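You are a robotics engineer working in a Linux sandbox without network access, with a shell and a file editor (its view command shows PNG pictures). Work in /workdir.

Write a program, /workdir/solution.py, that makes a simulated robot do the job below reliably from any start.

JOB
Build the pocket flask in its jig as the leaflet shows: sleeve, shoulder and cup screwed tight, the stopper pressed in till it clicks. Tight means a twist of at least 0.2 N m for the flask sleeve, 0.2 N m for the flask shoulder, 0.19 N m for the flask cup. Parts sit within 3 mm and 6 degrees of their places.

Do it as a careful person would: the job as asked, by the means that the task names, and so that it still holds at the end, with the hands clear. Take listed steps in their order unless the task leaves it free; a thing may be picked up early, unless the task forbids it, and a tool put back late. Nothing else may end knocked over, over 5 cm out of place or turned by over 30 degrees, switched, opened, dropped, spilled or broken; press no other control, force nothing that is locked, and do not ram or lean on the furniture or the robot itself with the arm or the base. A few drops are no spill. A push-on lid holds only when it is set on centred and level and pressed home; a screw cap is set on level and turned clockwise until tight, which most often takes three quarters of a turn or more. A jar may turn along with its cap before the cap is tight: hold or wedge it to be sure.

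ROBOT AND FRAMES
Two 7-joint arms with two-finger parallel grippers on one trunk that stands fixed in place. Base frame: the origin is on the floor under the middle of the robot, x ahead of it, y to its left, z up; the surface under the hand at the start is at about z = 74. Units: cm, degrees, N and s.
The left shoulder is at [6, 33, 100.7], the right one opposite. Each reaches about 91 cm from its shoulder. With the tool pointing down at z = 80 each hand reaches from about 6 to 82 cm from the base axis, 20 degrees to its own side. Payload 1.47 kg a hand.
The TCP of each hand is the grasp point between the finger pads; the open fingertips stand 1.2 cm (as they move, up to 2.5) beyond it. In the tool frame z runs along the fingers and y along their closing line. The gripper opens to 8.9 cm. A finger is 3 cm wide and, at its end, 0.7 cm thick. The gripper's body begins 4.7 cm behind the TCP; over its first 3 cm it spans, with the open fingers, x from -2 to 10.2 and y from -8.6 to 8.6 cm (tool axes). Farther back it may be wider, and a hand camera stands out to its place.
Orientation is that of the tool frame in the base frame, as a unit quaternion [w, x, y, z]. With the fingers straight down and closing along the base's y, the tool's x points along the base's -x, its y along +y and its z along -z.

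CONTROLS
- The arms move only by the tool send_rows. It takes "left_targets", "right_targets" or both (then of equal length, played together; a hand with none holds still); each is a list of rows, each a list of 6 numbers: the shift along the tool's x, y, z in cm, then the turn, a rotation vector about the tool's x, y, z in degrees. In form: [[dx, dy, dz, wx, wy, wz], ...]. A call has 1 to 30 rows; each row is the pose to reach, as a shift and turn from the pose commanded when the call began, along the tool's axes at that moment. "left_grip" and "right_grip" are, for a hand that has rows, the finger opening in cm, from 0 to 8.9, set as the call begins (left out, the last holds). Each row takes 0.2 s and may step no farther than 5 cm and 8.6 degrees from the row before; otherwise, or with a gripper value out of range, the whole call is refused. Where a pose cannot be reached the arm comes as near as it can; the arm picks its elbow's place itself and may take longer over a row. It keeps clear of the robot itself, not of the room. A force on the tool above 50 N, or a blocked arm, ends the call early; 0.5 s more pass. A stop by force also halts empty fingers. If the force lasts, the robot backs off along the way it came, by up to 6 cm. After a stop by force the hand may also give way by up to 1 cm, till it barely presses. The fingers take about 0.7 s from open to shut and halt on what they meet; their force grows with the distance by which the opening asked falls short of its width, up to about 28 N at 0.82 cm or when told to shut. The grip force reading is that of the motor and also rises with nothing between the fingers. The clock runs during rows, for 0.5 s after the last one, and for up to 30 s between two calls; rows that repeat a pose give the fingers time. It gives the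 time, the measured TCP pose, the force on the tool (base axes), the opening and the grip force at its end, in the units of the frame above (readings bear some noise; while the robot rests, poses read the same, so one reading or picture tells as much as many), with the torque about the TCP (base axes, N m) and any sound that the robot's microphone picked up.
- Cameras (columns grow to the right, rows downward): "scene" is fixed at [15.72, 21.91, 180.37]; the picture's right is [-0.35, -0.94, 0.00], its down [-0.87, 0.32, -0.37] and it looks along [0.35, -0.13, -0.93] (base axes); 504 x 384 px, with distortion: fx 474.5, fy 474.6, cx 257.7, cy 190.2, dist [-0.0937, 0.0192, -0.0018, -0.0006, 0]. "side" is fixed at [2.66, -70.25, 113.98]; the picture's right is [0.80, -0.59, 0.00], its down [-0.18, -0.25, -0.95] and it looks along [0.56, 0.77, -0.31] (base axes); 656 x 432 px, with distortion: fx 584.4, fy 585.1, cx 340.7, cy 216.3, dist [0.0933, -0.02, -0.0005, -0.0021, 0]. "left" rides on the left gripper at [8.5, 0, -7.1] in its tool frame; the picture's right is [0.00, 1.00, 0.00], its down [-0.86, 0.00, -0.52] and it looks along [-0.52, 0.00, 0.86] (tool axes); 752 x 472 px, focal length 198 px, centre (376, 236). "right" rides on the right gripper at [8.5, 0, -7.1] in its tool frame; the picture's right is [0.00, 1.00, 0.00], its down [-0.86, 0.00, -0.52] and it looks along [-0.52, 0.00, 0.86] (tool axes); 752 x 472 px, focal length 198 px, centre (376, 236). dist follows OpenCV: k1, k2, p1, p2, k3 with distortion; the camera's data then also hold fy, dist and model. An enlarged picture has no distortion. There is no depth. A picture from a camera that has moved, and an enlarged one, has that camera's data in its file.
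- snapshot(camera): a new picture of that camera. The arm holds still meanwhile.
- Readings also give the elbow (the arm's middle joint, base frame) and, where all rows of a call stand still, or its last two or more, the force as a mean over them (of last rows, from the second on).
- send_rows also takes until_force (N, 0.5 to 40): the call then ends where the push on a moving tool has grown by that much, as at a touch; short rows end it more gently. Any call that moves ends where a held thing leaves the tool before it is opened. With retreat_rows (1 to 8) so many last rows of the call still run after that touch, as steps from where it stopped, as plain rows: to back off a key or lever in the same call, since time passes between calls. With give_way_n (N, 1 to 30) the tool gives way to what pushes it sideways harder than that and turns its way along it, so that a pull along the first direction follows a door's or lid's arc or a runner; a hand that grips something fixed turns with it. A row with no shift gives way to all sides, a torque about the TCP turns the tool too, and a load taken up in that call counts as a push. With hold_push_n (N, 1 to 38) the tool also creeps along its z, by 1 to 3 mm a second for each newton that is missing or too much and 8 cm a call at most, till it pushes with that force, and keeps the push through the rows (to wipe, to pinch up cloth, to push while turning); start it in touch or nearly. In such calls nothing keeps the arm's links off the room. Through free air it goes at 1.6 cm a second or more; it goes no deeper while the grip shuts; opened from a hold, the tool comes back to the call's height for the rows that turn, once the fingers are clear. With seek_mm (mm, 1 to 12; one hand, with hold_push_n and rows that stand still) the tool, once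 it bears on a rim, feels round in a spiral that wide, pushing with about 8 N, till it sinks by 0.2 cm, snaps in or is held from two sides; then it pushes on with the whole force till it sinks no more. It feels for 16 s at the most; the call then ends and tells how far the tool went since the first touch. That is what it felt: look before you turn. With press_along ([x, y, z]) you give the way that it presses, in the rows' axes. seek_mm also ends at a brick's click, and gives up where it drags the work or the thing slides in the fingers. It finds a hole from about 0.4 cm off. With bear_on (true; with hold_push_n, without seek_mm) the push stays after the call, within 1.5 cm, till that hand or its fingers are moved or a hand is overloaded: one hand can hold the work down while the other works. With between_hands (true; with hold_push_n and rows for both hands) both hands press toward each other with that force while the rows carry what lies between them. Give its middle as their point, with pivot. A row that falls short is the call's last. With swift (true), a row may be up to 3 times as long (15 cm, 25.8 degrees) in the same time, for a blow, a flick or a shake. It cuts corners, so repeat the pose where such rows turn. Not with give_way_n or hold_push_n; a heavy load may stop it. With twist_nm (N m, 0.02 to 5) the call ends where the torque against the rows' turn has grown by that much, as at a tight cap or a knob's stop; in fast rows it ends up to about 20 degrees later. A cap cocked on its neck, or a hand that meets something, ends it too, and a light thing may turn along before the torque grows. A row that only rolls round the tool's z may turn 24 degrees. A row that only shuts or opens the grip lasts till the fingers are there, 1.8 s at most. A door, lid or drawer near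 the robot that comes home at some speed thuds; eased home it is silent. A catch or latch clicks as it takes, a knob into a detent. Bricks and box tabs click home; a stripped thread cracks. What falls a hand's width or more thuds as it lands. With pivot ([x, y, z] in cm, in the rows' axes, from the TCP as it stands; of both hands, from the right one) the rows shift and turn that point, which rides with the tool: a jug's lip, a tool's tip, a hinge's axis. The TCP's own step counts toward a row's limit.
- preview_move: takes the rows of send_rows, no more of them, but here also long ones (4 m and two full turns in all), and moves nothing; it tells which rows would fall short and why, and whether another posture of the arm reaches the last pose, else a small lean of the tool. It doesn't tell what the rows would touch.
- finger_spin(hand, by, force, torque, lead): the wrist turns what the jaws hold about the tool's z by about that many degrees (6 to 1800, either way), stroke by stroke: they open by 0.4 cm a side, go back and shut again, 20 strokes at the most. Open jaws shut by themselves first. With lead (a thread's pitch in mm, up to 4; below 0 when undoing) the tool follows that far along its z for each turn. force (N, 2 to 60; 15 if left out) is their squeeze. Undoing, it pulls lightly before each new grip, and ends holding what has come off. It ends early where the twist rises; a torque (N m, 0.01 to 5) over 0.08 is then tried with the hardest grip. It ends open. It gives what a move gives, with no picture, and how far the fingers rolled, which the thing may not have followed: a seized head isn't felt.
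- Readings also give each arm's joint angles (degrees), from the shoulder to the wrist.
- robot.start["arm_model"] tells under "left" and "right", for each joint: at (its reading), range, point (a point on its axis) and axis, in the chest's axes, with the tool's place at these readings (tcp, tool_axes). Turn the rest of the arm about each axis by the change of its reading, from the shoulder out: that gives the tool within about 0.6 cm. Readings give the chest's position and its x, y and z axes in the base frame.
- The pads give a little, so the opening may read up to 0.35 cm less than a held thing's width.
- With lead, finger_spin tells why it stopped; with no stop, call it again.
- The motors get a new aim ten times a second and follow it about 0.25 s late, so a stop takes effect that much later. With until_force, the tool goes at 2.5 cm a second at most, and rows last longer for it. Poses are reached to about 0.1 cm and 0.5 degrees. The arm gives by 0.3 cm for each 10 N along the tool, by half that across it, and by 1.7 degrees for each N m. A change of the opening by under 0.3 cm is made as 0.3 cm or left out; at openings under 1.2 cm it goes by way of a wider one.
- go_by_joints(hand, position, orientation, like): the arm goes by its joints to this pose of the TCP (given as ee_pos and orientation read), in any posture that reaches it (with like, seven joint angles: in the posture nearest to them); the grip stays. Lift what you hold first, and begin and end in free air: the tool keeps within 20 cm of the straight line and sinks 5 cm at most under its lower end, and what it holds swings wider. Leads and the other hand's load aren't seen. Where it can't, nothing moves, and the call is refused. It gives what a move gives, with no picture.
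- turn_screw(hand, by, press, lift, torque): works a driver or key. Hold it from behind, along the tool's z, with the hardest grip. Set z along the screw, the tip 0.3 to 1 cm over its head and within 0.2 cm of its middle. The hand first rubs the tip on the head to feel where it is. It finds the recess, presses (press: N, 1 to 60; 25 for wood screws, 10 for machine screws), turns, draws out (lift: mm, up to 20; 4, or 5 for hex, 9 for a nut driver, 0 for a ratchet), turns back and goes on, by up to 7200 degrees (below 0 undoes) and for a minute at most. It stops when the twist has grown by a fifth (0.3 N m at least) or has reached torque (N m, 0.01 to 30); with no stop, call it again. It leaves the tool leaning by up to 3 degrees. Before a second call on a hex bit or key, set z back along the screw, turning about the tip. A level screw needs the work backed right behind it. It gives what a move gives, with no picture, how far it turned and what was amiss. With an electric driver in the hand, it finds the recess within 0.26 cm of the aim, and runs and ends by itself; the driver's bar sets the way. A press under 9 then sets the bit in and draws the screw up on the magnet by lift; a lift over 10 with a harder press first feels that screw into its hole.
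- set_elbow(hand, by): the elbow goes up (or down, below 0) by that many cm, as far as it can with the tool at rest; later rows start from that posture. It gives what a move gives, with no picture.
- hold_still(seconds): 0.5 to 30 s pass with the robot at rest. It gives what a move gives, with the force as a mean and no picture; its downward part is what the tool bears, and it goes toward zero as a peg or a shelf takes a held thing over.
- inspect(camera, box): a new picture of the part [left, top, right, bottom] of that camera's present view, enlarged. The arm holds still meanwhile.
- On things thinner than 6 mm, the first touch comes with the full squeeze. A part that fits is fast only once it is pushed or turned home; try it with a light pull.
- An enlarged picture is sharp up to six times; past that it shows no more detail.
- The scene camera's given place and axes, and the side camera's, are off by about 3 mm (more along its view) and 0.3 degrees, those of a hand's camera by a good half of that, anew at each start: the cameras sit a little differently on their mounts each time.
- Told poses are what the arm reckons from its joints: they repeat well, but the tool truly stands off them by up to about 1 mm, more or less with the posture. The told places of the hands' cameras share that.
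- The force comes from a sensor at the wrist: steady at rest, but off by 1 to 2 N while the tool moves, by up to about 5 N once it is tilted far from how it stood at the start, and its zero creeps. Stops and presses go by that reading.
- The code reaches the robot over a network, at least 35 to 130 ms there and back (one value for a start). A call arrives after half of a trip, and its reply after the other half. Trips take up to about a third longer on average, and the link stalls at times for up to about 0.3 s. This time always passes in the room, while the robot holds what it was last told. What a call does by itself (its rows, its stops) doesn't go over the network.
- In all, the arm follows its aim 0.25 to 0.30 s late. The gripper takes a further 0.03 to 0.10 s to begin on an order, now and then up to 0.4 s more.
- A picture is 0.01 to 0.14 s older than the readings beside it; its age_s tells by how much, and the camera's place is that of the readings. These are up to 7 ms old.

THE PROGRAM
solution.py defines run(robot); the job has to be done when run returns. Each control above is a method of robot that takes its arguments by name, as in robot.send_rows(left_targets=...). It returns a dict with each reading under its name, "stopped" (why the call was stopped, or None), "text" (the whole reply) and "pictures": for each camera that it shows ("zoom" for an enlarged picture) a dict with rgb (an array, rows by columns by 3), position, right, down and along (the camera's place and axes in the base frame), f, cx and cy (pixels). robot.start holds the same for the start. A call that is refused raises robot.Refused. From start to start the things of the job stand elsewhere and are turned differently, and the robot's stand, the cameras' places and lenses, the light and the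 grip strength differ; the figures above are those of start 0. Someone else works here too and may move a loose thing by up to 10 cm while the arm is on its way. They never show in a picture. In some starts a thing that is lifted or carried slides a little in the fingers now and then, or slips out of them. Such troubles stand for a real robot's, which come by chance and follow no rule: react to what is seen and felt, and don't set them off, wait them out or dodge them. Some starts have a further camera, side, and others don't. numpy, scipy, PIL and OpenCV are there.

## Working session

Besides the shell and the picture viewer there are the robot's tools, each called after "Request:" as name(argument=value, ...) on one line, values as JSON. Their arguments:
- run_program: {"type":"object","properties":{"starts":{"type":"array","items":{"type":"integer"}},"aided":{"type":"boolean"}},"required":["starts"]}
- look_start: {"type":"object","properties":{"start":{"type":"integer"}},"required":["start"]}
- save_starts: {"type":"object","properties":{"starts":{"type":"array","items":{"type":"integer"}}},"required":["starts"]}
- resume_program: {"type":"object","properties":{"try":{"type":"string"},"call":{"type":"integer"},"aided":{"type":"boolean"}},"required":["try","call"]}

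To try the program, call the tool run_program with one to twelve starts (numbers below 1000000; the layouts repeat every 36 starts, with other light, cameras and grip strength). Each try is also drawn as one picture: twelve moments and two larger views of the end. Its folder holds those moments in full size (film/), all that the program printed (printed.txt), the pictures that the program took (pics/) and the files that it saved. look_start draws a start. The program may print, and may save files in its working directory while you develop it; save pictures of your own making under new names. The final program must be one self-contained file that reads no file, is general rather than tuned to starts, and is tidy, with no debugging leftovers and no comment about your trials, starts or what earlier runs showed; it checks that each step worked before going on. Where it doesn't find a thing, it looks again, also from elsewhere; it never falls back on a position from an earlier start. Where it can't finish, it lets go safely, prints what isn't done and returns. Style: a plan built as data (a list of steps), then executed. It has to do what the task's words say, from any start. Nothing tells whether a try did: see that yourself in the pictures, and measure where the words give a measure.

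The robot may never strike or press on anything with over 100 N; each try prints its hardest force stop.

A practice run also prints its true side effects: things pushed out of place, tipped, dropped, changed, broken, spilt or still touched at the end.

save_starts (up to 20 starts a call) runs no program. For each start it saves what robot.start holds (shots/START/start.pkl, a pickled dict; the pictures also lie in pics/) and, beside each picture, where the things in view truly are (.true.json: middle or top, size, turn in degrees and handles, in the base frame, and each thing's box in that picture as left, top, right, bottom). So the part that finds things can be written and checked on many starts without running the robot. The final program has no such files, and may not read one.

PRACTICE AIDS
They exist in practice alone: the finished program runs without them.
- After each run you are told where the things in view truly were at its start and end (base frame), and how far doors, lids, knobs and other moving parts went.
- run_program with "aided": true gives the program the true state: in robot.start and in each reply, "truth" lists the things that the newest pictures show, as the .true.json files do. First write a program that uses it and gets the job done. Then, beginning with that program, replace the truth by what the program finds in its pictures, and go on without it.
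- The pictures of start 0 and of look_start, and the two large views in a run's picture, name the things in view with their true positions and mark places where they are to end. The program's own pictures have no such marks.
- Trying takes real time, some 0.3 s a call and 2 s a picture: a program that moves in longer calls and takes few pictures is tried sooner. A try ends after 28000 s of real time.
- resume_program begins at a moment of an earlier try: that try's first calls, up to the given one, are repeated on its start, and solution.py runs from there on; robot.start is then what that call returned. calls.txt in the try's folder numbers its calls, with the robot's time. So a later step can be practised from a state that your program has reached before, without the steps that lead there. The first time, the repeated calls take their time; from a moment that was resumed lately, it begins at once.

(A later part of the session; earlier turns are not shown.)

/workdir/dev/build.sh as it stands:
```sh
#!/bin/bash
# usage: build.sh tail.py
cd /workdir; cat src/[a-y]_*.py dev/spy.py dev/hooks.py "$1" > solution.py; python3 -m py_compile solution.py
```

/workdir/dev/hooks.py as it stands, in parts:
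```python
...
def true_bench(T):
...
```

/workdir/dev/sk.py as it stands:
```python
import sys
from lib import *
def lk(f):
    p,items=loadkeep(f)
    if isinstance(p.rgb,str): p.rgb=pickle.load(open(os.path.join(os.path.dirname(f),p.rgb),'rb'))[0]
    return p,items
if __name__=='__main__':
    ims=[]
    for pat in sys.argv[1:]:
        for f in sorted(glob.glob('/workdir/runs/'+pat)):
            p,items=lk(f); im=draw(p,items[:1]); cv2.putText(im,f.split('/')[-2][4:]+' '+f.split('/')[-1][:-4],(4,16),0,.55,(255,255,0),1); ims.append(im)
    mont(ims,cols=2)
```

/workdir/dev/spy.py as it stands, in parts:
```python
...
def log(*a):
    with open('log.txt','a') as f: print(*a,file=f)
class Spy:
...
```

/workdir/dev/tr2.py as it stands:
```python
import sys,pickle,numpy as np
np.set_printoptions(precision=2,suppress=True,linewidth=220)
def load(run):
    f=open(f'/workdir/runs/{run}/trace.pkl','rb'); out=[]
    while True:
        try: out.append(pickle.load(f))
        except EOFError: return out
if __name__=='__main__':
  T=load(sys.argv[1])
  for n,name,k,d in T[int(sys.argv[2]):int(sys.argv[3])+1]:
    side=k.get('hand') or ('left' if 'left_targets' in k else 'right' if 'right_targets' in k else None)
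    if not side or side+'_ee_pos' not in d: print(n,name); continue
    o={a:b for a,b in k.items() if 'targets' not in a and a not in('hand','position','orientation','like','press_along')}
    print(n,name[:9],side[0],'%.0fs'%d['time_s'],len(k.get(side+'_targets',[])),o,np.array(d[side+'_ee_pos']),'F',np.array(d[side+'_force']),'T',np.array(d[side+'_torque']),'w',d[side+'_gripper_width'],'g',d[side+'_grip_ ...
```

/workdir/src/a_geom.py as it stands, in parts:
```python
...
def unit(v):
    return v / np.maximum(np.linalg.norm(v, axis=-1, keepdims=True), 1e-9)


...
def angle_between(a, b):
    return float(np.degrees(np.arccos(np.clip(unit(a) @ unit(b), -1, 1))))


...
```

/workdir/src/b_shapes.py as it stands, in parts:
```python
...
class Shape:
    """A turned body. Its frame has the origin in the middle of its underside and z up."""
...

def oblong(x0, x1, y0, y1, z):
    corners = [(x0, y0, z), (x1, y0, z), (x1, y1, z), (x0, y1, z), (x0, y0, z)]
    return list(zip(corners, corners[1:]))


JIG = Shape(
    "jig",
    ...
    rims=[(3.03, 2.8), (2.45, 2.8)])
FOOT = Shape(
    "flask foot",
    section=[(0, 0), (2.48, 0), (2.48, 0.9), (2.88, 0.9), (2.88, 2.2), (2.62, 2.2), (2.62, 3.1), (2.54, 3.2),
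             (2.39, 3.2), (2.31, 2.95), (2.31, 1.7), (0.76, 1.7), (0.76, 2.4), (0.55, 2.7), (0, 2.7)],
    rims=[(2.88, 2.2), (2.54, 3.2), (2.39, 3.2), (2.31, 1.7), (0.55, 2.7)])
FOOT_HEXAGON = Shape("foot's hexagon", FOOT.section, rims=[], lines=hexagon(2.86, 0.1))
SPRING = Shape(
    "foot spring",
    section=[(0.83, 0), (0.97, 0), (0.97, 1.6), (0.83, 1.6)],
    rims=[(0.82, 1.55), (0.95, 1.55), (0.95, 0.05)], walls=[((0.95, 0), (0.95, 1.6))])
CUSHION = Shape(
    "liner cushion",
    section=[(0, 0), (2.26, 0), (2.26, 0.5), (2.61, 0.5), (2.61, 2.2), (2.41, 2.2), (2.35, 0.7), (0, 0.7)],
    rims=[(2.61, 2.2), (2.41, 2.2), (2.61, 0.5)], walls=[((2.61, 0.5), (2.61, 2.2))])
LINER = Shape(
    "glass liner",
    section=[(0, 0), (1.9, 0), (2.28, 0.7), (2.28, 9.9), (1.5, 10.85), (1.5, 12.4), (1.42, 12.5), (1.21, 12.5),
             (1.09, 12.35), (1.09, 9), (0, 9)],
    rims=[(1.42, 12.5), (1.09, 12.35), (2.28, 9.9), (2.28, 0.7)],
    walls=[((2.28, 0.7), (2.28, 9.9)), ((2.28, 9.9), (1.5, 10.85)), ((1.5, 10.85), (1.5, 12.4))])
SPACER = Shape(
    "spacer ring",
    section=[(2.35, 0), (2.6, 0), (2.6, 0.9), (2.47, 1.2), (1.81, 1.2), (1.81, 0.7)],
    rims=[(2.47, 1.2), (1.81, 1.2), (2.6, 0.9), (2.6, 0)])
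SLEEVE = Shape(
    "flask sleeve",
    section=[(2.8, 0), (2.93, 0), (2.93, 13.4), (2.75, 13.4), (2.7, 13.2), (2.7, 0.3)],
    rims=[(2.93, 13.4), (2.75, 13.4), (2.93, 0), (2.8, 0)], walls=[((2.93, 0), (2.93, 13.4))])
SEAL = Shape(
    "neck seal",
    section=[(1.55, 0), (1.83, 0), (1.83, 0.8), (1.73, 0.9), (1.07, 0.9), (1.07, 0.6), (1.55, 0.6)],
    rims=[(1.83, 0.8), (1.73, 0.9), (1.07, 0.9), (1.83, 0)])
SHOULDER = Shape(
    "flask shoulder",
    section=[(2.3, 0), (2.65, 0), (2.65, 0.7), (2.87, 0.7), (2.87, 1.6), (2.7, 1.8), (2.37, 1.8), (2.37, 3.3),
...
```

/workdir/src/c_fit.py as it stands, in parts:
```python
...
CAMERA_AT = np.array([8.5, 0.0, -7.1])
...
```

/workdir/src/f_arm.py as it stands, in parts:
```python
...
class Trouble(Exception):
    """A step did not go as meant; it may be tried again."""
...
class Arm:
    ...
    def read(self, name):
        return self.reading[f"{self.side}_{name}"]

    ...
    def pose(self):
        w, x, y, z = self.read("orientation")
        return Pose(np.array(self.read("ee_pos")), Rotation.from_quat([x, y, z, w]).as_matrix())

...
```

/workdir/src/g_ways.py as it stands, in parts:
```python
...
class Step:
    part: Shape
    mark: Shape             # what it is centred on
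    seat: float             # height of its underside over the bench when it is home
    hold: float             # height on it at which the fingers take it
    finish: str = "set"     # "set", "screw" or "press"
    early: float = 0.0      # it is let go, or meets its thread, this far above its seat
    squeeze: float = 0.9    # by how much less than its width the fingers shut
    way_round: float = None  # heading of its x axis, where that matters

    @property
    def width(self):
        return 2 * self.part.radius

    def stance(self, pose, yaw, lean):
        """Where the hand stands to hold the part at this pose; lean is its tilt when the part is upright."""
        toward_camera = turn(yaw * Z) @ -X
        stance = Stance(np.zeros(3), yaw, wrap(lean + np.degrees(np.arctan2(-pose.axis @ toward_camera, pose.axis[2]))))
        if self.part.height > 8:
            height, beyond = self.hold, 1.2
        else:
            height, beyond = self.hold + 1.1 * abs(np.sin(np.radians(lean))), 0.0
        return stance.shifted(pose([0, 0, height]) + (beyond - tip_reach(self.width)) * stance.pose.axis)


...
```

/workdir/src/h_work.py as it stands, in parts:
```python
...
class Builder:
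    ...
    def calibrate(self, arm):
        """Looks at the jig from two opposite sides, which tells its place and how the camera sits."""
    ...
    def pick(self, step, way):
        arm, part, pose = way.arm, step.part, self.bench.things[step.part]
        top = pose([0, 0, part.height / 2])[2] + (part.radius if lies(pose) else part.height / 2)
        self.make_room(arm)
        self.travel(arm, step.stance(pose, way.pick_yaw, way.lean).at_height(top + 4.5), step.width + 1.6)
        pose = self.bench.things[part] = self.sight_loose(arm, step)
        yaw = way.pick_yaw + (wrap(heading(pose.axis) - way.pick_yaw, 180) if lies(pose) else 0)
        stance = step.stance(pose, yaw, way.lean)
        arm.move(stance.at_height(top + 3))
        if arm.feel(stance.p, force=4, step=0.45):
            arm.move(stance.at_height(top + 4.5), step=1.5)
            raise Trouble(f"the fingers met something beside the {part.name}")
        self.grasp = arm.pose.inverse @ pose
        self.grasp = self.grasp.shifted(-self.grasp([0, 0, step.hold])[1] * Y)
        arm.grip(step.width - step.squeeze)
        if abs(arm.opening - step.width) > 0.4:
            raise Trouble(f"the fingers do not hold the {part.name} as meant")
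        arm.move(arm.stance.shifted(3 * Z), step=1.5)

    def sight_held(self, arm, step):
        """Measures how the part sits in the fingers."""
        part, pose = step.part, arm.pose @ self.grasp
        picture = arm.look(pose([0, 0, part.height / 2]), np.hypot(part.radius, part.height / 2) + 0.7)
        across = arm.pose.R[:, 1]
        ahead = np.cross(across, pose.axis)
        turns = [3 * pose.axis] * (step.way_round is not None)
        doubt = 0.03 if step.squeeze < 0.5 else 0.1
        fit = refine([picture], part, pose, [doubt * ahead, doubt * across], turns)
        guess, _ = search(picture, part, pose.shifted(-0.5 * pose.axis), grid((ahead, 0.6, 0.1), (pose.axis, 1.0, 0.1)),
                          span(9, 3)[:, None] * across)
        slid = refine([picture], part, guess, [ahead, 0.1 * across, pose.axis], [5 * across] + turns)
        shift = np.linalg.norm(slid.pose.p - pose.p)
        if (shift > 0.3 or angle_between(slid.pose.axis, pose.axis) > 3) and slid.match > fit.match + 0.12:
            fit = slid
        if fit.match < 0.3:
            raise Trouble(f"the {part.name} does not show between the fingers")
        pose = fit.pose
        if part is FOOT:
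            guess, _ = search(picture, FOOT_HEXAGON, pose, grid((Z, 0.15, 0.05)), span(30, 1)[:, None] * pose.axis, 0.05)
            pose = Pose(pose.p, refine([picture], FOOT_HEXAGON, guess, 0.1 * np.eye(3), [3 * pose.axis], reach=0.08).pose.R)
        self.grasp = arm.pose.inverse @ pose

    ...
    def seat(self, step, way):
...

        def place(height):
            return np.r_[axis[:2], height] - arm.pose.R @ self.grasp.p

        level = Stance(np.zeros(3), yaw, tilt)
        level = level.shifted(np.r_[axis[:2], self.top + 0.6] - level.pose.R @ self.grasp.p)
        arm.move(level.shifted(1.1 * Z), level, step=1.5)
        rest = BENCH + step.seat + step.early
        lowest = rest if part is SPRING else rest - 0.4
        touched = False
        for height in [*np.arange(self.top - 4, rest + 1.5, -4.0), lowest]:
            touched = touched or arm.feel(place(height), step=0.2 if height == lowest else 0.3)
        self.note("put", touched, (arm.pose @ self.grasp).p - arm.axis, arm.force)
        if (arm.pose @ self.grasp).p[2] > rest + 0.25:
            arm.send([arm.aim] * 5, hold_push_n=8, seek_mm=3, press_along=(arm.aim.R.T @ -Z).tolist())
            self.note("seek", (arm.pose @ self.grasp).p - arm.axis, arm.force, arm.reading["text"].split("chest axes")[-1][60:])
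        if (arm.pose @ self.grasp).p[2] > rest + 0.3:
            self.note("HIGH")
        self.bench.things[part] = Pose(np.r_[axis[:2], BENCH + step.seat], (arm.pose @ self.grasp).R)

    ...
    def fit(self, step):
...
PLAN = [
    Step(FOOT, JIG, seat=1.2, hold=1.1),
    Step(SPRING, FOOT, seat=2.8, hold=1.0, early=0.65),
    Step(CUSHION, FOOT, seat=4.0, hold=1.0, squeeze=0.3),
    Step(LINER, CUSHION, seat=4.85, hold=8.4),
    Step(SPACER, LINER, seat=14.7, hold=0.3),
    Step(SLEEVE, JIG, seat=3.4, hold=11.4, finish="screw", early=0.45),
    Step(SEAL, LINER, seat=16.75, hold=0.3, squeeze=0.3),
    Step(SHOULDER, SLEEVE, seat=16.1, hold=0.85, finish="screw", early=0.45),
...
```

View /workdir/m.png

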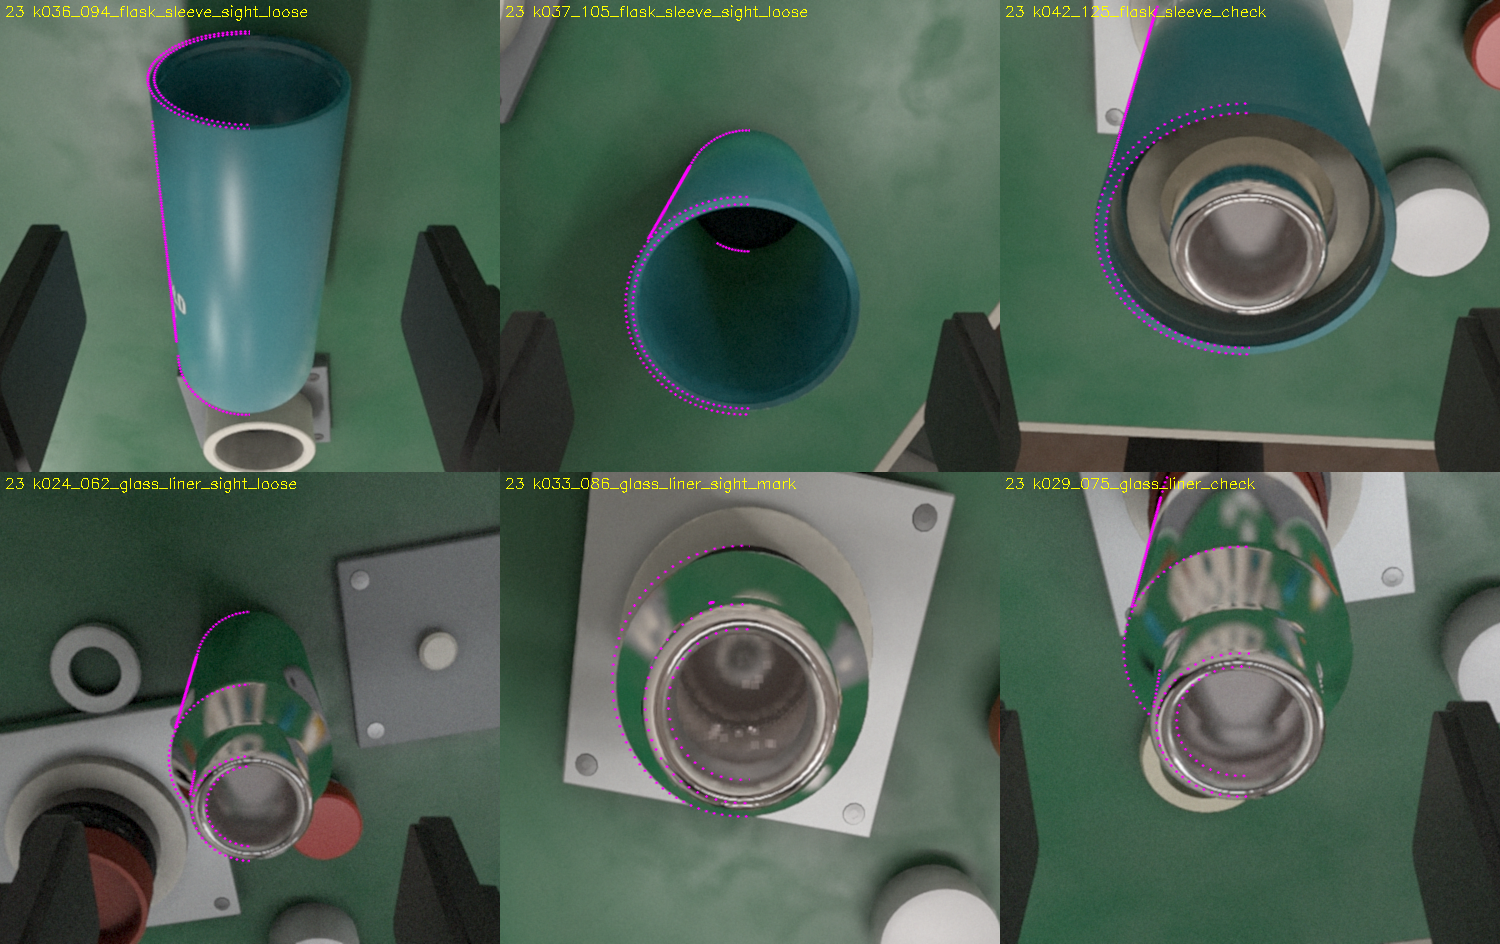

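```bash
cd /workdir; python3 - <<'EOF'
import re
s=open('src/b_shapes.py').read()
def rep(name,body):
    global s
    s,n=re.subn(r'(?ms)^%s = Shape\(\n.*?(?=^[A-Z_]+ = |\Z)'%name,body.lstrip('\n'),s); assert n==1,name
rep('FOOT','''
FOOT = Shape(
    "flask foot",
    section=[(0, 0), (2.48, 0), (2.48, 0.9), (2.88, 0.9), (2.88, 2.2), (2.62, 2.2), (2.62, 3.1), (2.55, 3.2),
             (2.41, 3.2), (2.32, 2.95), (2.32, 1.63), (0.76, 1.63), (0.76, 2.4), (0.55, 2.7), (0, 2.7)],
    rims=[(2.88, 2.2), (2.55, 3.2), (2.41, 3.2), (2.32, 1.63), (0.55, 2.7)])
''')
rep('SPRING','''
SPRING = Shape(
    "foot spring",
    section=[(0.84, 0), (0.98, 0), (0.98, 1.6), (0.84, 1.6)],
    rims=[(0.85, 1.53), (0.95, 1.53), (0.95, 0.2)], walls=[((0.95, 0), (0.95, 1.6))])
''')
rep('CUSHION','''
CUSHION = Shape(
    "liner cushion",
    section=[(0, 0), (2.26, 0), (2.26, 0.6), (2.59, 0.6), (2.59, 2.2), (2.39, 2.2), (2.33, 0.8), (0, 0.8)],
    rims=[(2.585, 2.2), (2.39, 2.2), (2.59, 0.6)], walls=[((2.59, 0.6), (2.59, 2.2))])
''')
rep('LINER','''
LINER = Shape(
    "glass liner",
    section=[(0, 0), (1.9, 0), (2.26, 0.7), (2.26, 9.75), (1.48, 10.8), (1.48, 12.4), (1.4, 12.5), (1.21, 12.5),
             (1.12, 12.38), (1.12, 9), (0, 9)],
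    rims=[(1.4, 12.5), (1.12, 12.38), (2.26, 9.75), (2.26, 0.7)],
    walls=[((2.26, 0.7), (2.26, 9.75)), ((2.26, 9.75), (1.48, 10.8)), ((1.48, 10.8), (1.48, 12.4))])
''')
rep('SPACER','''
SPACER = Shape(
    "spacer ring",
    section=[(2.35, 0), (2.62, 0), (2.62, 0.85), (2.445, 1.2), (1.8, 1.2), (1.8, 0.7)],
    rims=[(2.445, 1.2), (1.8, 1.2), (2.62, 0.85), (2.62, 0)])
''')
rep('SLEEVE','''
SLEEVE = Shape(
    "flask sleeve",
    section=[(2.8, 0), (2.92, 0), (2.92, 13.3), (2.885, 13.4), (2.67, 13.4), (2.67, 0.3)],
    rims=[(2.885, 13.4), (2.67, 13.4), (2.92, 0.05), (2.8, 0)], walls=[((2.92, 0), (2.92, 13.3))])
''')
rep('SEAL','''
SEAL = Shape(
    "neck seal",
    section=[(1.55, 0), (1.85, 0), (1.85, 0.8), (1.75, 0.9), (1.08, 0.9), (1.08, 0.6), (1.55, 0.6)],
    rims=[(1.85, 0.8), (1.75, 0.9), (1.08, 0.9), (1.85, 0.05)])
''')
s=s.replace('''def oblong(x0, x1, y0, y1, z):
    corners = [(x0, y0, z), (x1, y0, z), (x1, y1, z), (x0, y1, z), (x0, y0, z)]
    return list(zip(corners, corners[1:]))


''','')
open('src/b_shapes.py','w').write(s)

s=open('src/h_work.py').read()
s=s.replace('''        shift = np.linalg.norm(slid.pose.p - pose.p)
        if (shift > 0.3 or angle_between(slid.pose.axis, pose.axis) > 3) and slid.match > fit.match + 0.12:''','''        shift = np.linalg.norm(np.cross(slid.pose.p - pose.p, unit(pose.p - picture.eye)))
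        if (shift > 0.25 or angle_between(slid.pose.axis, pose.axis) > 4) and slid.match > fit.match + 0.12:''')
s=s.replace("doubt = 0.03 if step.squeeze < 0.5 else 0.1","doubt = 0.01 if step.soft else 0.1")
s=s.replace('''        if fit.match < 0.3:
            raise Trouble(f"the {part.name} does not show between the fingers")''','''        if max(fit.match, slid.match) < 0.25:
            raise Trouble(f"the {part.name} does not show between the fingers")''')
s=s.replace("if abs(arm.opening - step.width) > 0.4:","if abs(arm.opening - step.width) > 0.4 and not step.soft:")
s=s.replace("lowest = rest if part is SPRING else rest - 0.4","lowest = rest if part is SPRING or step.soft else rest - 0.4")
s=s.replace("if (arm.pose @ self.grasp).p[2] > rest + 0.25:","if (arm.pose @ self.grasp).p[2] > rest + 0.25 and not step.soft:")
s=s.replace("hold=1.0, squeeze=0.3)","hold=1.0, squeeze=0.4, early=0.1)").replace("hold=0.3, squeeze=0.3)","hold=0.15, squeeze=0.6, early=0.55)")
s=s.replace('finish="screw", early=0.45','finish="screw", early=0.55')
open('src/h_work.py','w').write(s)
s=open('src/g_ways.py').read()
s=s.replace('''    def stance(self, pose, yaw, lean):''','''    @property
    def soft(self):
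        return self.squeeze < 0.9

    def stance(self, pose, yaw, lean):''')
open('src/g_ways.py','w').write(s)
EOF
cat > dev/e4.py <<'EOF'


def run(robot):
    robot=_spy[0]=Spy(robot); b=Builder(robot)
    b.bench=true_bench(robot.truth); b.arms[0].outermost=b.bench.wall-13.5
    for arm in b.arms[::-1]: b.calibrate(arm); b.note('cal',arm.axis,arm.mount-CAMERA_AT)
    for step in PLAN:
        try: b.fit(step)
        except Trouble as e: log('TROUBLE',e); return
EOF
dev/build.sh dev/e4.py; python3 - <<'EOF'
import pickle
for s in (4,7,9,10,16,19,20):
    print(s,list(pickle.load(open(f'/workdir/shots/{s}/start.pkl','rb'))['pictures']))
EOF
```

```text
4 ['scene', 'right', 'left', 'side']
7 ['scene', 'right', 'left', 'side']
9 ['scene', 'right', 'left', 'side']
10 ['scene', 'right', 'left', 'side']
16 ['scene', 'right', 'left', 'side']
19 ['scene', 'right', 'left', 'side']
20 ['scene', 'right', 'left', 'side']
```

Request:
run_program(starts=[4,7,9,10], aided=true)

```text
start 4: the program ran to its end; ended at 237 s after 106 calls; force stops 0; side effects: none; picture: runs/014_start4/film.png
truly, at the start (base frame, cm): flask foot middle [65.5, -5.7, 75.6], turned -163.0 degrees; foot spring middle [52.7, -36.4, 74.8], turned 87.0 degrees; liner cushion middle [49.6, 7.2, 75.1], turned 134.0 degrees; slim glass liner middle [44.0, 26.5, 80.2], turned 18.0 degrees; spacer ring middle [62.7, 37.9, 74.6], turned 41.0 degrees; neck seal middle [50.8, -16.2, 74.4], turned 69.0 degrees; carrying ring middle [57.5, -25.6, 76.3], turned -90.0 degrees; inner beaker middle [46.5, 17.0, 75.3], turned 136.0 degrees; flask sleeve middle [61.6, 22.7, 76.9], turned 128.0 degrees; flask shoulder middle [35.7, -6.3, 76.0], turned 149.0 degrees; flask stopper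 middle [43.1, -34.6, 75.3], turned -85.0 degrees; flask cup middle [47.4, -24.0, 76.0], turned 111.0 degrees; test flask middle [59.5, -55.0, 83.9], turned -90.0 degrees; temperature probe middle [48.7, -51.4, 74.7], turned 0.0 degrees; temperature probe middle [40.7, -51.4, 74.7], turned 0.0 degrees; temperature probe middle [44.7, -52.6, 74.7], turned 0.0 degrees
truly, at the end (base frame, cm): flask foot middle [51.4, -1.0, 76.8], turned -150.0 degrees; foot spring middle [51.4, -1.0, 77.6], turned 87.0 degrees; liner cushion middle [51.4, -1.0, 79.1], turned 136.0 degrees; slim glass liner middle [51.4, -1.0, 85.1], turned 17.0 degrees; spacer ring middle [51.4, -1.0, 89.3], turned 41.0 degrees; neck seal middle [50.8, -16.2, 74.4], turned 69.0 degrees; carrying ring middle [57.5, -25.6, 76.3], turned -90.0 degrees; inner beaker middle [46.5, 17.0, 75.3], turned 136.0 degrees; flask sleeve middle [57.4, 31.1, 80.7], turned -70.0 degrees; flask shoulder middle [35.7, -6.3, 76.0], turned 149.0 degrees; flask stopper middle [43.1, -34.6, 75.3], turned -85.0 degrees; flask cup middle [42.5, -20.8, 76.0], turned 104.0 degrees; leaflet middle [81.8, 10.7, 87.3], turned -89.0 degrees; test flask middle [59.5, -55.0, 83.9], turned -90.0 degrees; temperature probe middle [48.7, -51.4, 74.7], turned 0.0 degrees; temperature probe middle [40.7, -51.4, 74.7], turned 0.0 degrees

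start 7: the program ran to its end; ended at 320 s after 133 calls; force stops 0; side effects: none; picture: runs/014_start7/film.png
truly, at the start (base frame, cm): flask foot middle [68.0, 24.0, 75.6], turned -84.0 degrees; foot spring middle [42.2, -6.8, 74.8], turned -61.0 degrees; liner cushion middle [45.5, 20.4, 75.1], turned 13.0 degrees; slim glass liner middle [53.0, -5.0, 80.2], turned 84.0 degrees; spacer ring middle [42.3, 35.1, 74.6], turned 137.0 degrees; neck seal middle [51.9, -15.5, 74.4], turned -79.0 degrees; carrying ring middle [62.5, -10.6, 76.3], turned -90.0 degrees; inner beaker middle [39.2, -15.7, 75.3], turned 127.0 degrees; flask sleeve middle [59.9, 45.9, 76.9], turned 95.0 degrees; flask shoulder middle [66.7, 14.5, 76.0], turned 78.0 degrees; flask stopper middle [75.0, -11.2, 75.3], turned -92.0 degrees; flask cup middle [50.2, -24.6, 76.0], turned 169.0 degrees; temperature probe middle [45.7, -36.4, 74.7], turned 0.0 degrees; temperature probe middle [37.7, -36.4, 74.7], turned 0.0 degrees; temperature probe middle [41.7, -37.6, 74.7], turned 0.0 degrees; test flask middle [64.5, -40.0, 83.9], turned -90.0 degrees
truly, at the end (base frame, cm): flask foot middle [56.5, 14.0, 76.8], turned -88.0 degrees; foot spring middle [56.4, 14.0, 77.6], turned -65.0 degrees; liner cushion middle [56.5, 14.0, 79.1], turned 19.0 degrees; slim glass liner middle [56.4, 13.9, 85.1], turned 88.0 degrees; spacer ring middle [56.4, 14.0, 89.3], turned 133.0 degrees; neck seal middle [51.9, -15.5, 74.4], turned -77.0 degrees; carrying ring middle [62.5, -10.6, 76.3], turned -90.0 degrees; inner beaker middle [39.2, -15.7, 75.3], turned 127.0 degrees; flask sleeve middle [56.5, 14.0, 84.1], turned 112.0 degrees; flask shoulder middle [66.7,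 14.5, 76.0], turned 78.0 degrees; flask stopper middle [75.0, -11.2, 75.3], turned -92.0 degrees; flask cup middle [50.2, -24.6, 76.0], turned 169.0 degrees; leaflet middle [86.0, 24.4, 87.3], turned -88.0 degrees

start 9: the program ran to its end; ended at 621 s after 223 calls; force stops 0; side effects: none; picture: runs/014_start9/film.png
truly, at the start (base frame, cm): flask foot middle [50.1, 14.9, 75.6], turned 10.0 degrees; foot spring middle [38.2, -3.2, 74.8], turned 94.0 degrees; liner cushion middle [72.6, 9.0, 75.1], turned -88.0 degrees; slim glass liner middle [54.6, 29.3, 80.2], turned 107.0 degrees; spacer ring middle [58.3, 40.3, 74.6], turned 16.0 degrees; neck seal middle [43.8, -1.0, 74.4], turned -179.0 degrees; carrying ring middle [62.5, -20.6, 76.3], turned -90.0 degrees; inner beaker middle [52.6, -7.7, 75.3], turned -97.0 degrees; flask sleeve middle [42.7, 31.2, 76.9], turned 88.0 degrees; flask shoulder middle [64.3, -4.1, 76.0], turned 73.0 degrees; flask stopper middle [45.1, -12.2, 75.3], turned -94.0 degrees; flask cup middle [39.5, 9.4, 76.0], turned 125.0 degrees
truly, at the end (base frame, cm): flask foot middle [56.5, 4.0, 76.8], turned 32.0 degrees; foot spring middle [56.5, 4.0, 77.6], turned 169.0 degrees; liner cushion middle [56.5, 4.0, 79.1], turned -31.0 degrees; slim glass liner middle [56.5, 4.1, 85.1], turned 108.0 degrees; spacer ring middle [56.5, 4.0, 89.3], turned -134.0 degrees; neck seal middle [56.4, 4.1, 91.2], turned 163.0 degrees; carrying ring middle [55.9, 3.2, 92.1], turned -126.0 degrees; inner beaker middle [56.5, 4.0, 94.7], turned -134.0 degrees; flask sleeve middle [56.5, 4.0, 84.1], turned 92.0 degrees; flask shoulder middle [56.5, 4.0, 92.0], turned 41.0 degrees; flask stopper middle [56.5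, 4.0, 94.1], turned -130.0 degrees; flask cup middle [56.5, 4.0, 94.5], turned -91.0 degrees; leaflet middle [87.9, 2.9, 87.3], turned -91.0 degrees

start 10: the program ran to its end; ended at 169 s after 82 calls; force stops 0; side effects: none; picture: runs/014_start10/film.png
truly, at the start (base frame, cm): flask foot middle [46.4, 20.8, 75.6], turned -144.0 degrees; foot spring middle [37.2, 7.6, 74.8], turned 115.0 degrees; liner cushion middle [56.7, 23.6, 75.1], turned -125.0 degrees; slim glass liner middle [68.0, 17.3, 80.2], turned 24.0 degrees; spacer ring middle [58.3, 45.2, 74.6], turned 146.0 degrees; neck seal middle [66.2, 4.0, 74.4], turned 159.0 degrees; carrying ring middle [62.5, -10.6, 76.3], turned -90.0 degrees; inner beaker middle [51.6, -16.7, 75.3], turned -135.0 degrees; flask sleeve middle [43.3, 48.0, 76.9], turned -58.0 degrees; flask shoulder middle [53.9, 2.2, 76.0], turned -166.0 degrees; flask stopper middle [43.6, 4.3, 75.3], turned -83.0 degrees; flask cup middle [46.0, 11.1, 76.0], turned -176.0 degrees; temperature probe middle [45.7, -36.4, 74.7], turned 0.0 degrees; temperature probe middle [37.7, -36.4, 74.7], turned 0.0 degrees; temperature probe middle [41.7, -37.6, 74.7], turned 0.0 degrees; temperature probe middle [53.7, -36.4, 74.7], turned 0.0 degrees
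truly, at the end (base frame, cm): flask foot middle [56.5, 14.0, 76.8], turned -150.0 degrees; foot spring middle [56.5, 14.1, 77.6], turned 121.0 degrees; liner cushion middle [56.5, 14.1, 79.1], turned -119.0 degrees; slim glass liner middle [56.5, 14.1, 85.1], turned 27.0 degrees; spacer ring middle [58.4, 45.3, 74.6], turned 150.0 degrees; neck seal middle [66.2, 4.0, 74.4], turned 159.0 degrees; carrying ring middle [62.5, -10.6, 76.3], turned -90.0 degrees; inner beaker middle [51.6, -16.7, 75.3], turned -135.0 degrees; flask sleeve middle [43.3, 48.0, 76.9], turned -58.0 degrees; flask shoulder middle [53.9, 2.2, 76.0], turned -166.0 degrees; flask stopper middle [43.6, 4.3, 75.3], turned -83.0 degrees; flask cup middle [46.0, 11.1, 76.0], turned -176.0 degrees; test flask middle [64.5, -40.0, 83.9], turned -90.0 degrees; temperature probe middle [45.7, -36.4, 74.7], turned 0.0 degrees; temperature probe middle [49.7, -37.6, 74.7], turned 0.0 degrees; temperature probe middle [41.7, -37.6, 74.7], turned 0.0 degrees
```

```bash
cd /workdir && for s in 4 7 10; do echo == $s; grep -E 'put|check \[|seek|TROUBLE' runs/014_start$s/log.txt | cut -c1-130 ; tail -4 runs/014_start$s/log.txt | cut -c1-200; done; echo == 9; grep -v '^    fit' runs/014_start9/log.txt | cut -c1-150 | tail -62
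```

```text
== 4
 [25 63s] put True [ 0.034 -0.08   1.95 ] [-0.5  0.1 -0.3]
 [26 81s] seek [ 0.018 -0.066  1.21 ] [-0.07 -0.6   6.9 ] 
 [29 84s] check [ 0.007 -0.005  1.168] 0.93 free [ 0.007 -0.02   1.176] 0.3 0.94
 [41 104s] put False [0.067 0.078 3.49 ] [-0.51  0.2   0.17]
 [44 107s] check [-0.009 -0.008  2.714] 0.93 free [0.001 0.012 2.713] 1.1 0.96
 [57 128s] put False [-0.013  0.029  4.164] [-0.15 -0.51  0.01]
 [60 131s] check [-0.012  0.051  3.89 ] 0.31 free [-0.021 -0.589  4.384] 0.2 1.0
 [72 151s] put True [-0.223 -0.314  5.385] [-0.2 -0.3 -0.5]
 [73 168s] seek [-0.53  -0.279  4.861] [-0.06  0.17  6.9 ] , 1.0]]
 [76 172s] check [-0.047 -0.182  4.656] 0.45 free [0.276 0.227 4.702] 1.7 0.64
 [88 195s] put True [ 0.065 -0.261 14.74 ] [-0.1  0.2  0.9]
 [91 198s] check [ 0.104  0.052 14.272] 0.28 free [-0.123 -0.    14.691] 0.1 0.76
TROUBLE stopped in row 21 (left hand): the arm was blocked (forearm on something outside); the commanded pose is now the measured 
 [92 198s] TRUTH after spacer ring [51.4, -1.0, 89.3] 41.0 tilt 0 [88.7, 89.9]
    fit k036_095_flask_sleeve_sight_loose moved [-0.038 -0.044  0.   ] tilt 0.4 yaw 127.6 match 0.74
 [104 228s] way flask sleeve left [ 0.58  0.   50.   50.  ]
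TROUBLE stopped in row 21 (left hand): the arm was blocked (forearm on something outside); the commanded pose is now the measured one
== 7
 [23 60s] put True [ 0.003 -0.102  1.24 ] [-0.5 -0.5 -0.1]
 [26 63s] check [ 0.036 -0.005  1.167] 0.91 free [0.05  0.031 1.149] 0.6 0.91
 [39 86s] put False [0.115 0.045 3.41 ] [ 0.43 -0.13 -0.03]
 [42 89s] check [0.071 0.083 2.815] 0.87 free [ 0.092 -0.004  2.818] 1.9 0.9
 [54 107s] put False [0.038 0.031 4.112] [ 0.32 -0.05 -0.45]
 [57 110s] check [0.061 0.036 3.946] 0.36 free [ 0.464 -0.439  4.404] 0.2 0.93
 [69 130s] put True [-0.003  0.034  4.89 ] [ 0.7 -0.1 -0.1]
 [72 134s] check [-0.012  0.077  4.839] 0.73 free [0.003 0.073 4.827] 0.2 0.82
 [85 160s] put True [ 0.025  0.071 14.73 ] [-0.4 -0.3  0.3]
 [88 164s] check [ 0.005  0.069 14.715] 0.81 free [ 0.002  0.084 14.711] 0.6 0.82
 [117 232s] put True [-0.003  0.059  6.11 ] [-0.3 -0.6 -0.6]
 [118 250s] seek [ 0.094 -0.094  3.911] [-1.57 -0.15  6.53] 
 [123 302s] check [0.087 0.031 3.46 ] 0.49 free [-0.023  0.062  3.334] 0.5 0.9
TROUBLE the neck seal does not show between the fingers
    fit k043_127_neck_seal_sight_loose moved [-0.031 -0.008  0.   ] tilt 0.0 yaw -79.0 match 0.99
    fit k044_133_neck_seal_sight_held moved [ 0.003 -0.018  0.   ] tilt 0.0 yaw -98.3 match 0.12
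    fit k045_133_neck_seal_sight_held moved [0.069 0.104 0.187] tilt 0.4 yaw -98.3 match 0.17
TROUBLE the neck seal does not show between the fingers
== 10
 [25 66s] put True [ 0.034 -0.02   1.22 ] [-0.1  0.6  0. ]
 [28 70s] check [0.036 0.016 1.167] 0.92 free [0.025 0.014 1.164] 0.1 0.93
 [40 87s] put False [0.084 0.035 3.39 ] [0.1  0.15 0.  ]
 [43 90s] check [0.053 0.022 2.757] 0.87 free [ 0.159 -0.011  2.942] 1.6 0.83
 [56 114s] put True [-0.005  0.043  4.52 ] [0.3 0.2 0.5]
 [59 117s] check [-0.004  0.139  3.884] 0.42 free [0.044 0.177 4.369] 0.2 0.99
 [71 136s] put True [0.115 0.146 5.33 ] [ 0.3  0.  -0.8]
 [72 153s] seek [0.481 0.535 4.82 ] [-0.44  0.43  7.18] , 1.0]]
 [75 157s] check [0.08  0.234 4.866] 0.61 free [0.055 0.155 4.75 ] 0.2 0.74
TROUBLE stopped in row 4 (left hand): the held thing left the tool; the commanded pose is now the measured one
 [76 157s] TRUTH after glass liner [56.5, 14.1, 85.1] 27.0 tilt 0 [78.9, 91.4]
 [76 157s] way spacer ring left [ 0.6  0.  70.  70. ]
    fit k030_078_spacer_ring_sight_loose moved [0.037 0.023 0.   ] tilt 0.0 yaw 146.0 match 0.91
TROUBLE stopped in row 4 (left hand): the held thing left the tool; the commanded pose is now the measured one
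== 9
 [38 77s] put False [0.014 0.065 3.45 ] [0.03 0.37 0.11]
 [41 80s] check [-0.078 -0.028  2.575] 0.96 free [0.019 0.035 2.751] 2.2 0.99
 [42 80s] TRUTH after foot spring [56.5, 4.1, 77.6] 96.0 tilt 0 [76.8, 78.4]
 [42 80s] way liner cushion left [ 1.686  0.    30.    30.   ]
 [53 101s] put True [-0.043 -0.009  4.33 ] [-0.94  0.21  2.68]
 [56 104s] check [-0.123 -0.023  3.994] 0.46 free [0.102 0.034 4.14 ] 3.2 0.54
 [57 104s] TRUTH after liner cushion [56.6, 4.0, 79.3] -90.0 tilt 8 [77.7, 80.8]
 [57 104s] way glass liner left [ 0.556  0.    50.    50.   ]
 [68 125s] put True [ 0.303 -0.006  5.14 ] [-1.   0.   0.1]
 [69 142s] seek [ 0.176 -0.075  4.851] [-1.94  0.67  7.02] 
 [72 146s] check [0.341 0.041 4.743] 0.24 free [-0.028 -0.256  4.772] 0.8 0.78
 [73 146s] TRUTH after glass liner [56.5, 3.9, 85.1] 106.0 tilt 0 [78.9, 91.4]
 [73 146s] way spacer ring left [ 0.592  0.    60.    60.   ]
 [84 169s] put True [-0.019 -0.077 14.67 ] [-0.5  0.   0.6]
 [87 172s] check [-0.007 -0.155 14.641] 0.77 free [ 0.003 -0.143 14.639] 0.6 0.78
 [88 172s] TRUTH after spacer ring [56.5, 3.9, 89.3] 16.0 tilt 0 [88.7, 89.9]
 [99 197s] way flask sleeve left [ 0.508  0.    30.    30.   ]
 [112 229s] put True [-0.069 -0.075  3.94 ] [-1.1  0.   0.3]
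 [113 229s] TRUTH before flask sleeve [56.5, 4.0, 84.6] -91.0 tilt 0 [77.9, 91.3]
 [114 276s] spin -0.4000000000000057 529.0 5 the twist at the wrist rose to the torque asked for [-1.14  0.02 -0.24] None
 [117 280s] check [-0.021 -0.059  3.328] 0.83 free [-0.004  0.038  3.339] 0.3 0.85
 [118 280s] TRUTH after flask sleeve [56.5, 4.0, 84.1] 92.0 tilt 0 [77.4, 90.8]
 [118 280s] way neck seal right [  0.57   0.   130.   130.  ]
 [130 304s] put False [ 0.156 -0.046 17.292] [ 0.73 -0.69  0.31]
 [133 307s] check [ 0.089 -0.084 16.712] 0.44 free [-0.275 -0.515 16.817] 1.0 0.47
 [134 307s] TRUTH after neck seal [57.4, 3.1, 91.6] -180.0 tilt 12 [90.6, 92.6]
 [134 307s] way flask shoulder right [  0.703   0.    100.    100.   ]
 [145 326s] put True [ 0.164 -0.168 18.   ] [ 0.6 -0.6 -0.4]
 [146 338s] seek [ 0.313  0.118 17.042] [ 1.31 -0.35  6.86] d in row 5 (right hand): it sank and bears again, or is held from two sides; the commanded
 [146 338s] HIGH
 [147 338s] TRUTH before flask shoulder [56.6, 4.5, 93.1] 70.0 tilt 24 [89.6, 96.5]
 [148 387s] spin 0.29999999999999716 720.0 5 None [ 0.35 -0.7   0.27] None
 [149 451s] spin 0.12000000000000455 675.0 6 the twist at the wrist rose to the torque asked for [ 0.57 -0.64  0.46] None
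 [152 454s] check [ 0.122 -0.052 16.086] 0.49 free [ 0.039 -0.012 16.09 ] 0.1 0.8
 [153 454s] TRUTH after flask shoulder [56.5, 4.0, 92.1] 78.0 tilt 0 [90.1, 94.1]
 [153 454s] way carrying ring right [ 0.631  0.    90.    90.   ]
 [164 474s] put True [ 0.183  0.007 19.47 ] [ 0.5 -1.1  0.4]
 [165 478s] seek [ 0.117 -0.043 17.83 ] [-0.11 -1.44  4.9 ] 
stopped in row 5 (right hand): it sank and bears again, or is held from two sides; the commanded pose is now the measured one
 [168 482s] check [ 0.087 -0.017 17.812] 0.69 free [ 0.042 -0.039 17.797] 0.9 0.79
 [169 482s] TRUTH after carrying ring [56.6, 3.0, 92.2] -90.0 tilt 0 [91.9, 92.5]
 [169 482s] way flask stopper right [  0.615   0.    110.    110.   ]
 [180 501s] put True [ 0.163 -0.002 18.99 ] [ 0.6 -1.4  0.9]
 [181 504s] press 12 [ 0.288  0.099 18.98 ] [-0.78 -2.2  10.15] None
 [182 507s] press 18 [ 0.338  0.134 18.95 ] [-1.59 -2.21 16.88] None
 [183 509s] press 24 [ 0.389  0.166 18.851] [-2.81 -2.99 22.74] snap
 [184 512s] press 30 [ 0.517  0.282 18.831] [-3.3  -3.16 28.68] None
 [185 515s] press 36 [ 0.481  0.319 18.661] [-4.03 -3.93 34.57] None
 [189 520s] check [ 0.041 -0.032 18.823] 0.82 free [ 0.045 -0.034 18.824] 0.2 0.83
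 [190 520s] TRUTH after flask stopper [56.5, 4.0, 94.2] -94.0 tilt 0 [92.9, 95.5]
 [190 520s] way inner beaker right [ 0.594  0.    90.    90.   ]
 [201 540s] put True [ 0.146  0.018 20.02 ] [ 0.6 -0.7  0.7]
 [202 544s] seek [ 0.146 -0.053 19.47 ] [-0.13 -1.48  6.59] , 1.0]]
stopped in row 5 (right hand): it sank and bears again, or is held from two sides; the commanded pose is now the measured one
 [205 547s] check [ 0.081  0.092 19.345] 0.76 free [ 0.071  0.126 19.324] 0.8 0.79
 [206 547s] TRUTH after inner beaker [56.6, 4.1, 94.8] -98.0 tilt 0 [93.5, 96.1]
 [206 547s] way flask cup right [  0.603   0.    110.    110.   ]
 [217 569s] put True [ 0.104  0.029 18.97 ] [ 0.3 -0.6  0.7]
 [218 569s] TRUTH before flask cup [56.6, 4.0, 95.0] 125.0 tilt 0 [93.0, 97.0]
 [219 617s] spin -0.3999999999999915 545.0 5 the twist at the wrist rose to the torque asked for [ 0.94 -0.54  0.05] None
 [222 620s] check [ 0.14  -0.062 18.478] 0.5 free [-0.03   0.054 18.304] 1.3 0.75
 [223 620s] TRUTH after flask cup [56.5, 4.0, 94.5] -91.0 tilt 0 [92.5, 96.5]
```

```bash
cd /workdir/dev; python3 tr2.py 014_start4 98 106 | cut -c1-200; python3 - <<'EOF'
from tr2 import *
T=load('014_start4')
for n,name,k,d in T[98:107]:
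    if 'left_elbow' in d: print(n,name,d['left_elbow'],d['left_joint angles'],k.get('like') and np.array(k['like']))
EOF
python3 tr2.py 014_start10 78 83 | cut -c1-250; python3 tr2.py 014_start7 127 133 | cut -c1-250;python3 tr2.py 014_start9 121 133 | cut -c1-250; python3 sk.py '014_start4/k019*' '014_start7/k019*' '014_start9/k04[46]*' '014_start9/k04[8]*' '014_start4/k023*'
```

```text
98 send_rows l 216s 4 {'left_grip': 4.9399999999999995} [58.56 26.38 77.91] F [ 0.2 -0.2  0.4] T [0.05 0.03 0.02] w 5.88 g 23.3  
99 send_rows l 217s 4 {} [58.62 26.36 80.94] F [-0.1 -0.1 -0.6] T [0.05 0.   0.01] w 5.88 g 23.4  
100 send_rows l 221s 18 {} [57.79 29.98 89.45] F [ 0.7 -0.6 -0.2] T [-0.02  0.01  0.06] w 5.88 g 23.6  
101 send_rows l 222s 4 {} [57.75 30.   86.98] F [ 0.6 -0.9 -0.4] T [0.02 0.02 0.04] w 5.88 g 24.2  
102 send_rows l 225s 13 {'until_force': 3.0} [57.73 30.07 85.51] F [ 0.3 -0.6  0.4] T [0.04 0.06 0.01] w 5.88 g 23.7 stopped in row 10 (left hand): the force on the tool changed 
103 send_rows l 227s 4 {'left_grip': 7.04} [57.73 30.07 85.51] F [ 0.3 -0.9 -0.1] T [0.05 0.03 0.  ] w 7.08 g 0.1  
104 send_rows l 228s 5 {} [59.11 26.27 87.87] F [ 0.7 -0.8  0.1] T [0.02 0.02 0.05] w 7.08 g 0.1  
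105 go_by_joi l 231s 0 {} [59.1  26.31 87.83] F [ 0.7 -0.7  0.1] T [0.01 0.02 0.06] w 7.08 g 0.0  
106 send_rows l 237s 30 {'left_grip': 7.4399999999999995} [58.19 28.34 93.73] F [-0.4  0.5  0. ] T [-0.03 -0.04 -0.03] w 7.48 g 0.0 stopped in row 21 (left hand): the arm was blocked (forearm  
98 send_rows [22.22, 22.71, 123.4] [41.9, 31.7, -37.4, 116.1, 35.9, 39.7, 108.7] None
99 send_rows [20.8, 23.41, 124.6] [44.0, 28.1, -40.2, 115.9, 32.1, 42.8, 111.4] None
100 send_rows [27.31, 12.78, 105.71] [51.5, 73.7, -49.7, 62.9, -21.2, 108.3, 118.5] None
101 send_rows [27.59, 12.9, 104.4] [50.6, 76.1, -48.7, 61.7, -19.9, 107.8, 120.2] None
102 send_rows [27.89, 12.99, 103.5] [49.9, 77.7, -48.1, 60.6, -19.2, 107.7, 121.0] None
103 send_rows [27.89, 12.99, 103.5] [49.9, 77.7, -48.1, 60.6, -19.2, 107.7, 121.0] None
104 send_rows [29.61, 14.81, 100.81] [45.3, 83.1, -48.8, 41.5, -19.3, 118.9, 116.2] None
105 go_by_joints [31.0, 16.9, 102.19] [36.2, 77.5, -20.3, 39.9, -42.1, 124.6, 125.0] [ 35.6   77.63 -18.58  39.05 -43.52 125.42 125.14]
106 send_rows [10.88, 41.1, 128.9] [87.4, -15.2, -91.6, 138.5, -72.2, 2.1, 49.7] None
78 inspect
79 send_rows l 164s 3 {} [58.2  45.08 78.2 ] F [0.4 0.  0.2] T [-0.01  0.05  0.01] w 6.8 g 0.1  
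80 send_rows l 166s 6 {'until_force': 4} [58.32 45.09 76.61] F [0.3 0.3 0.4] T [-0.05  0.03  0.  ] w 6.8 g 0.1  
81 send_rows l 168s 4 {'left_grip': 4.34} [58.31 45.09 76.62] F [0.2 0.2 0.4] T [-0.03  0.03  0.01] w 5.16 g 22.1  
82 send_rows l 169s 4 {} [58.33 45.15 79.61] F [0.2 0.4 0.6] T [-0.06  0.01  0.  ] w 4.28 g 0.1 stopped in row 4 (left hand): the held thing left the tool;  
127 inspect
128 send_rows r 312s 3 {} [ 52.1  -15.67  77.92] F [ 0.4 -0.1 -0.2] T [0.04 0.05 0.01] w 5.28 g 0.1  
129 send_rows r 313s 5 {'until_force': 4} [ 52.12 -15.69  76.7 ] F [ 0.4 -0.2  0. ] T [0.03 0.06 0.02] w 5.28 g 0.1  
130 send_rows r 315s 4 {'right_grip': 3.1} [ 52.03 -15.74  76.71] F [ 0.4 -0.2  0.4] T [0.04 0.09 0.02] w 3.15 g 1.2  
131 send_rows r 317s 4 {} [ 52.08 -15.73  79.71] F [ 0.4 -0.2 -0.2] T [0.05 0.06 0.  ] w 3.08 g 0.0  
132 send_rows r 320s 15 {} [56.43  8.17 95.83] F [ 0.5 -0.3 -0.3] T [0.05 0.08 0.02] w 3.08 g 0.1  
133 inspect
121 inspect
122 send_rows r 292s 3 {} [43.75 -1.03 77.85] F [ 0.6 -0.9 -0.1] T [0.13 0.09 0.  ] w 5.28 g 0.0  
123 send_rows r 294s 5 {'until_force': 4} [43.93 -1.06 76.61] F [ 0.8 -0.4  0. ] T [0.06 0.12 0.01] w 5.28 g 0.1  
124 send_rows r 296s 4 {'right_grip': 3.1} [43.93 -1.06 76.63] F [ 0.9 -0.3  0.3] T [0.06 0.14 0.01] w 3.12 g 0.1  
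125 send_rows r 297s 4 {} [43.87 -1.06 79.65] F [ 0.5 -0.9  0. ] T [0.14 0.08 0.  ] w 3.12 g 0.9  
126 send_rows r 300s 11 {} [52.92  8.12 95.59] F [ 0.2 -0.5 -0.1] T [0.09 0.04 0.  ] w 3.12 g 0.8  
127 inspect
128 inspect
129 send_rows r 303s 8 {} [57.03  3.32 96.01] F [ 0.4 -0.6  0.1] T [0.09 0.06 0.01] w 3.12 g 0.0  
130 send_rows r 304s 6 {'until_force': 3.0} [57.15  3.37 95.34] F [ 0.8 -0.7  0.4] T [0.11 0.12 0.  ] w 3.12 g 0.7  
131 send_rows r 306s 4 {'right_grip': 4.9} [57.15  3.37 95.34] F [ 0.6 -0.6  0.5] T [0.11 0.08 0.01] w 4.92 g 0.0  
132 send_rows r 307s 3 {} [57.16  3.37 96.16] F [ 0.3 -0.9  0.3] T [0.15 0.05 0.01] w 4.92 g 0.2  
133 inspect
```

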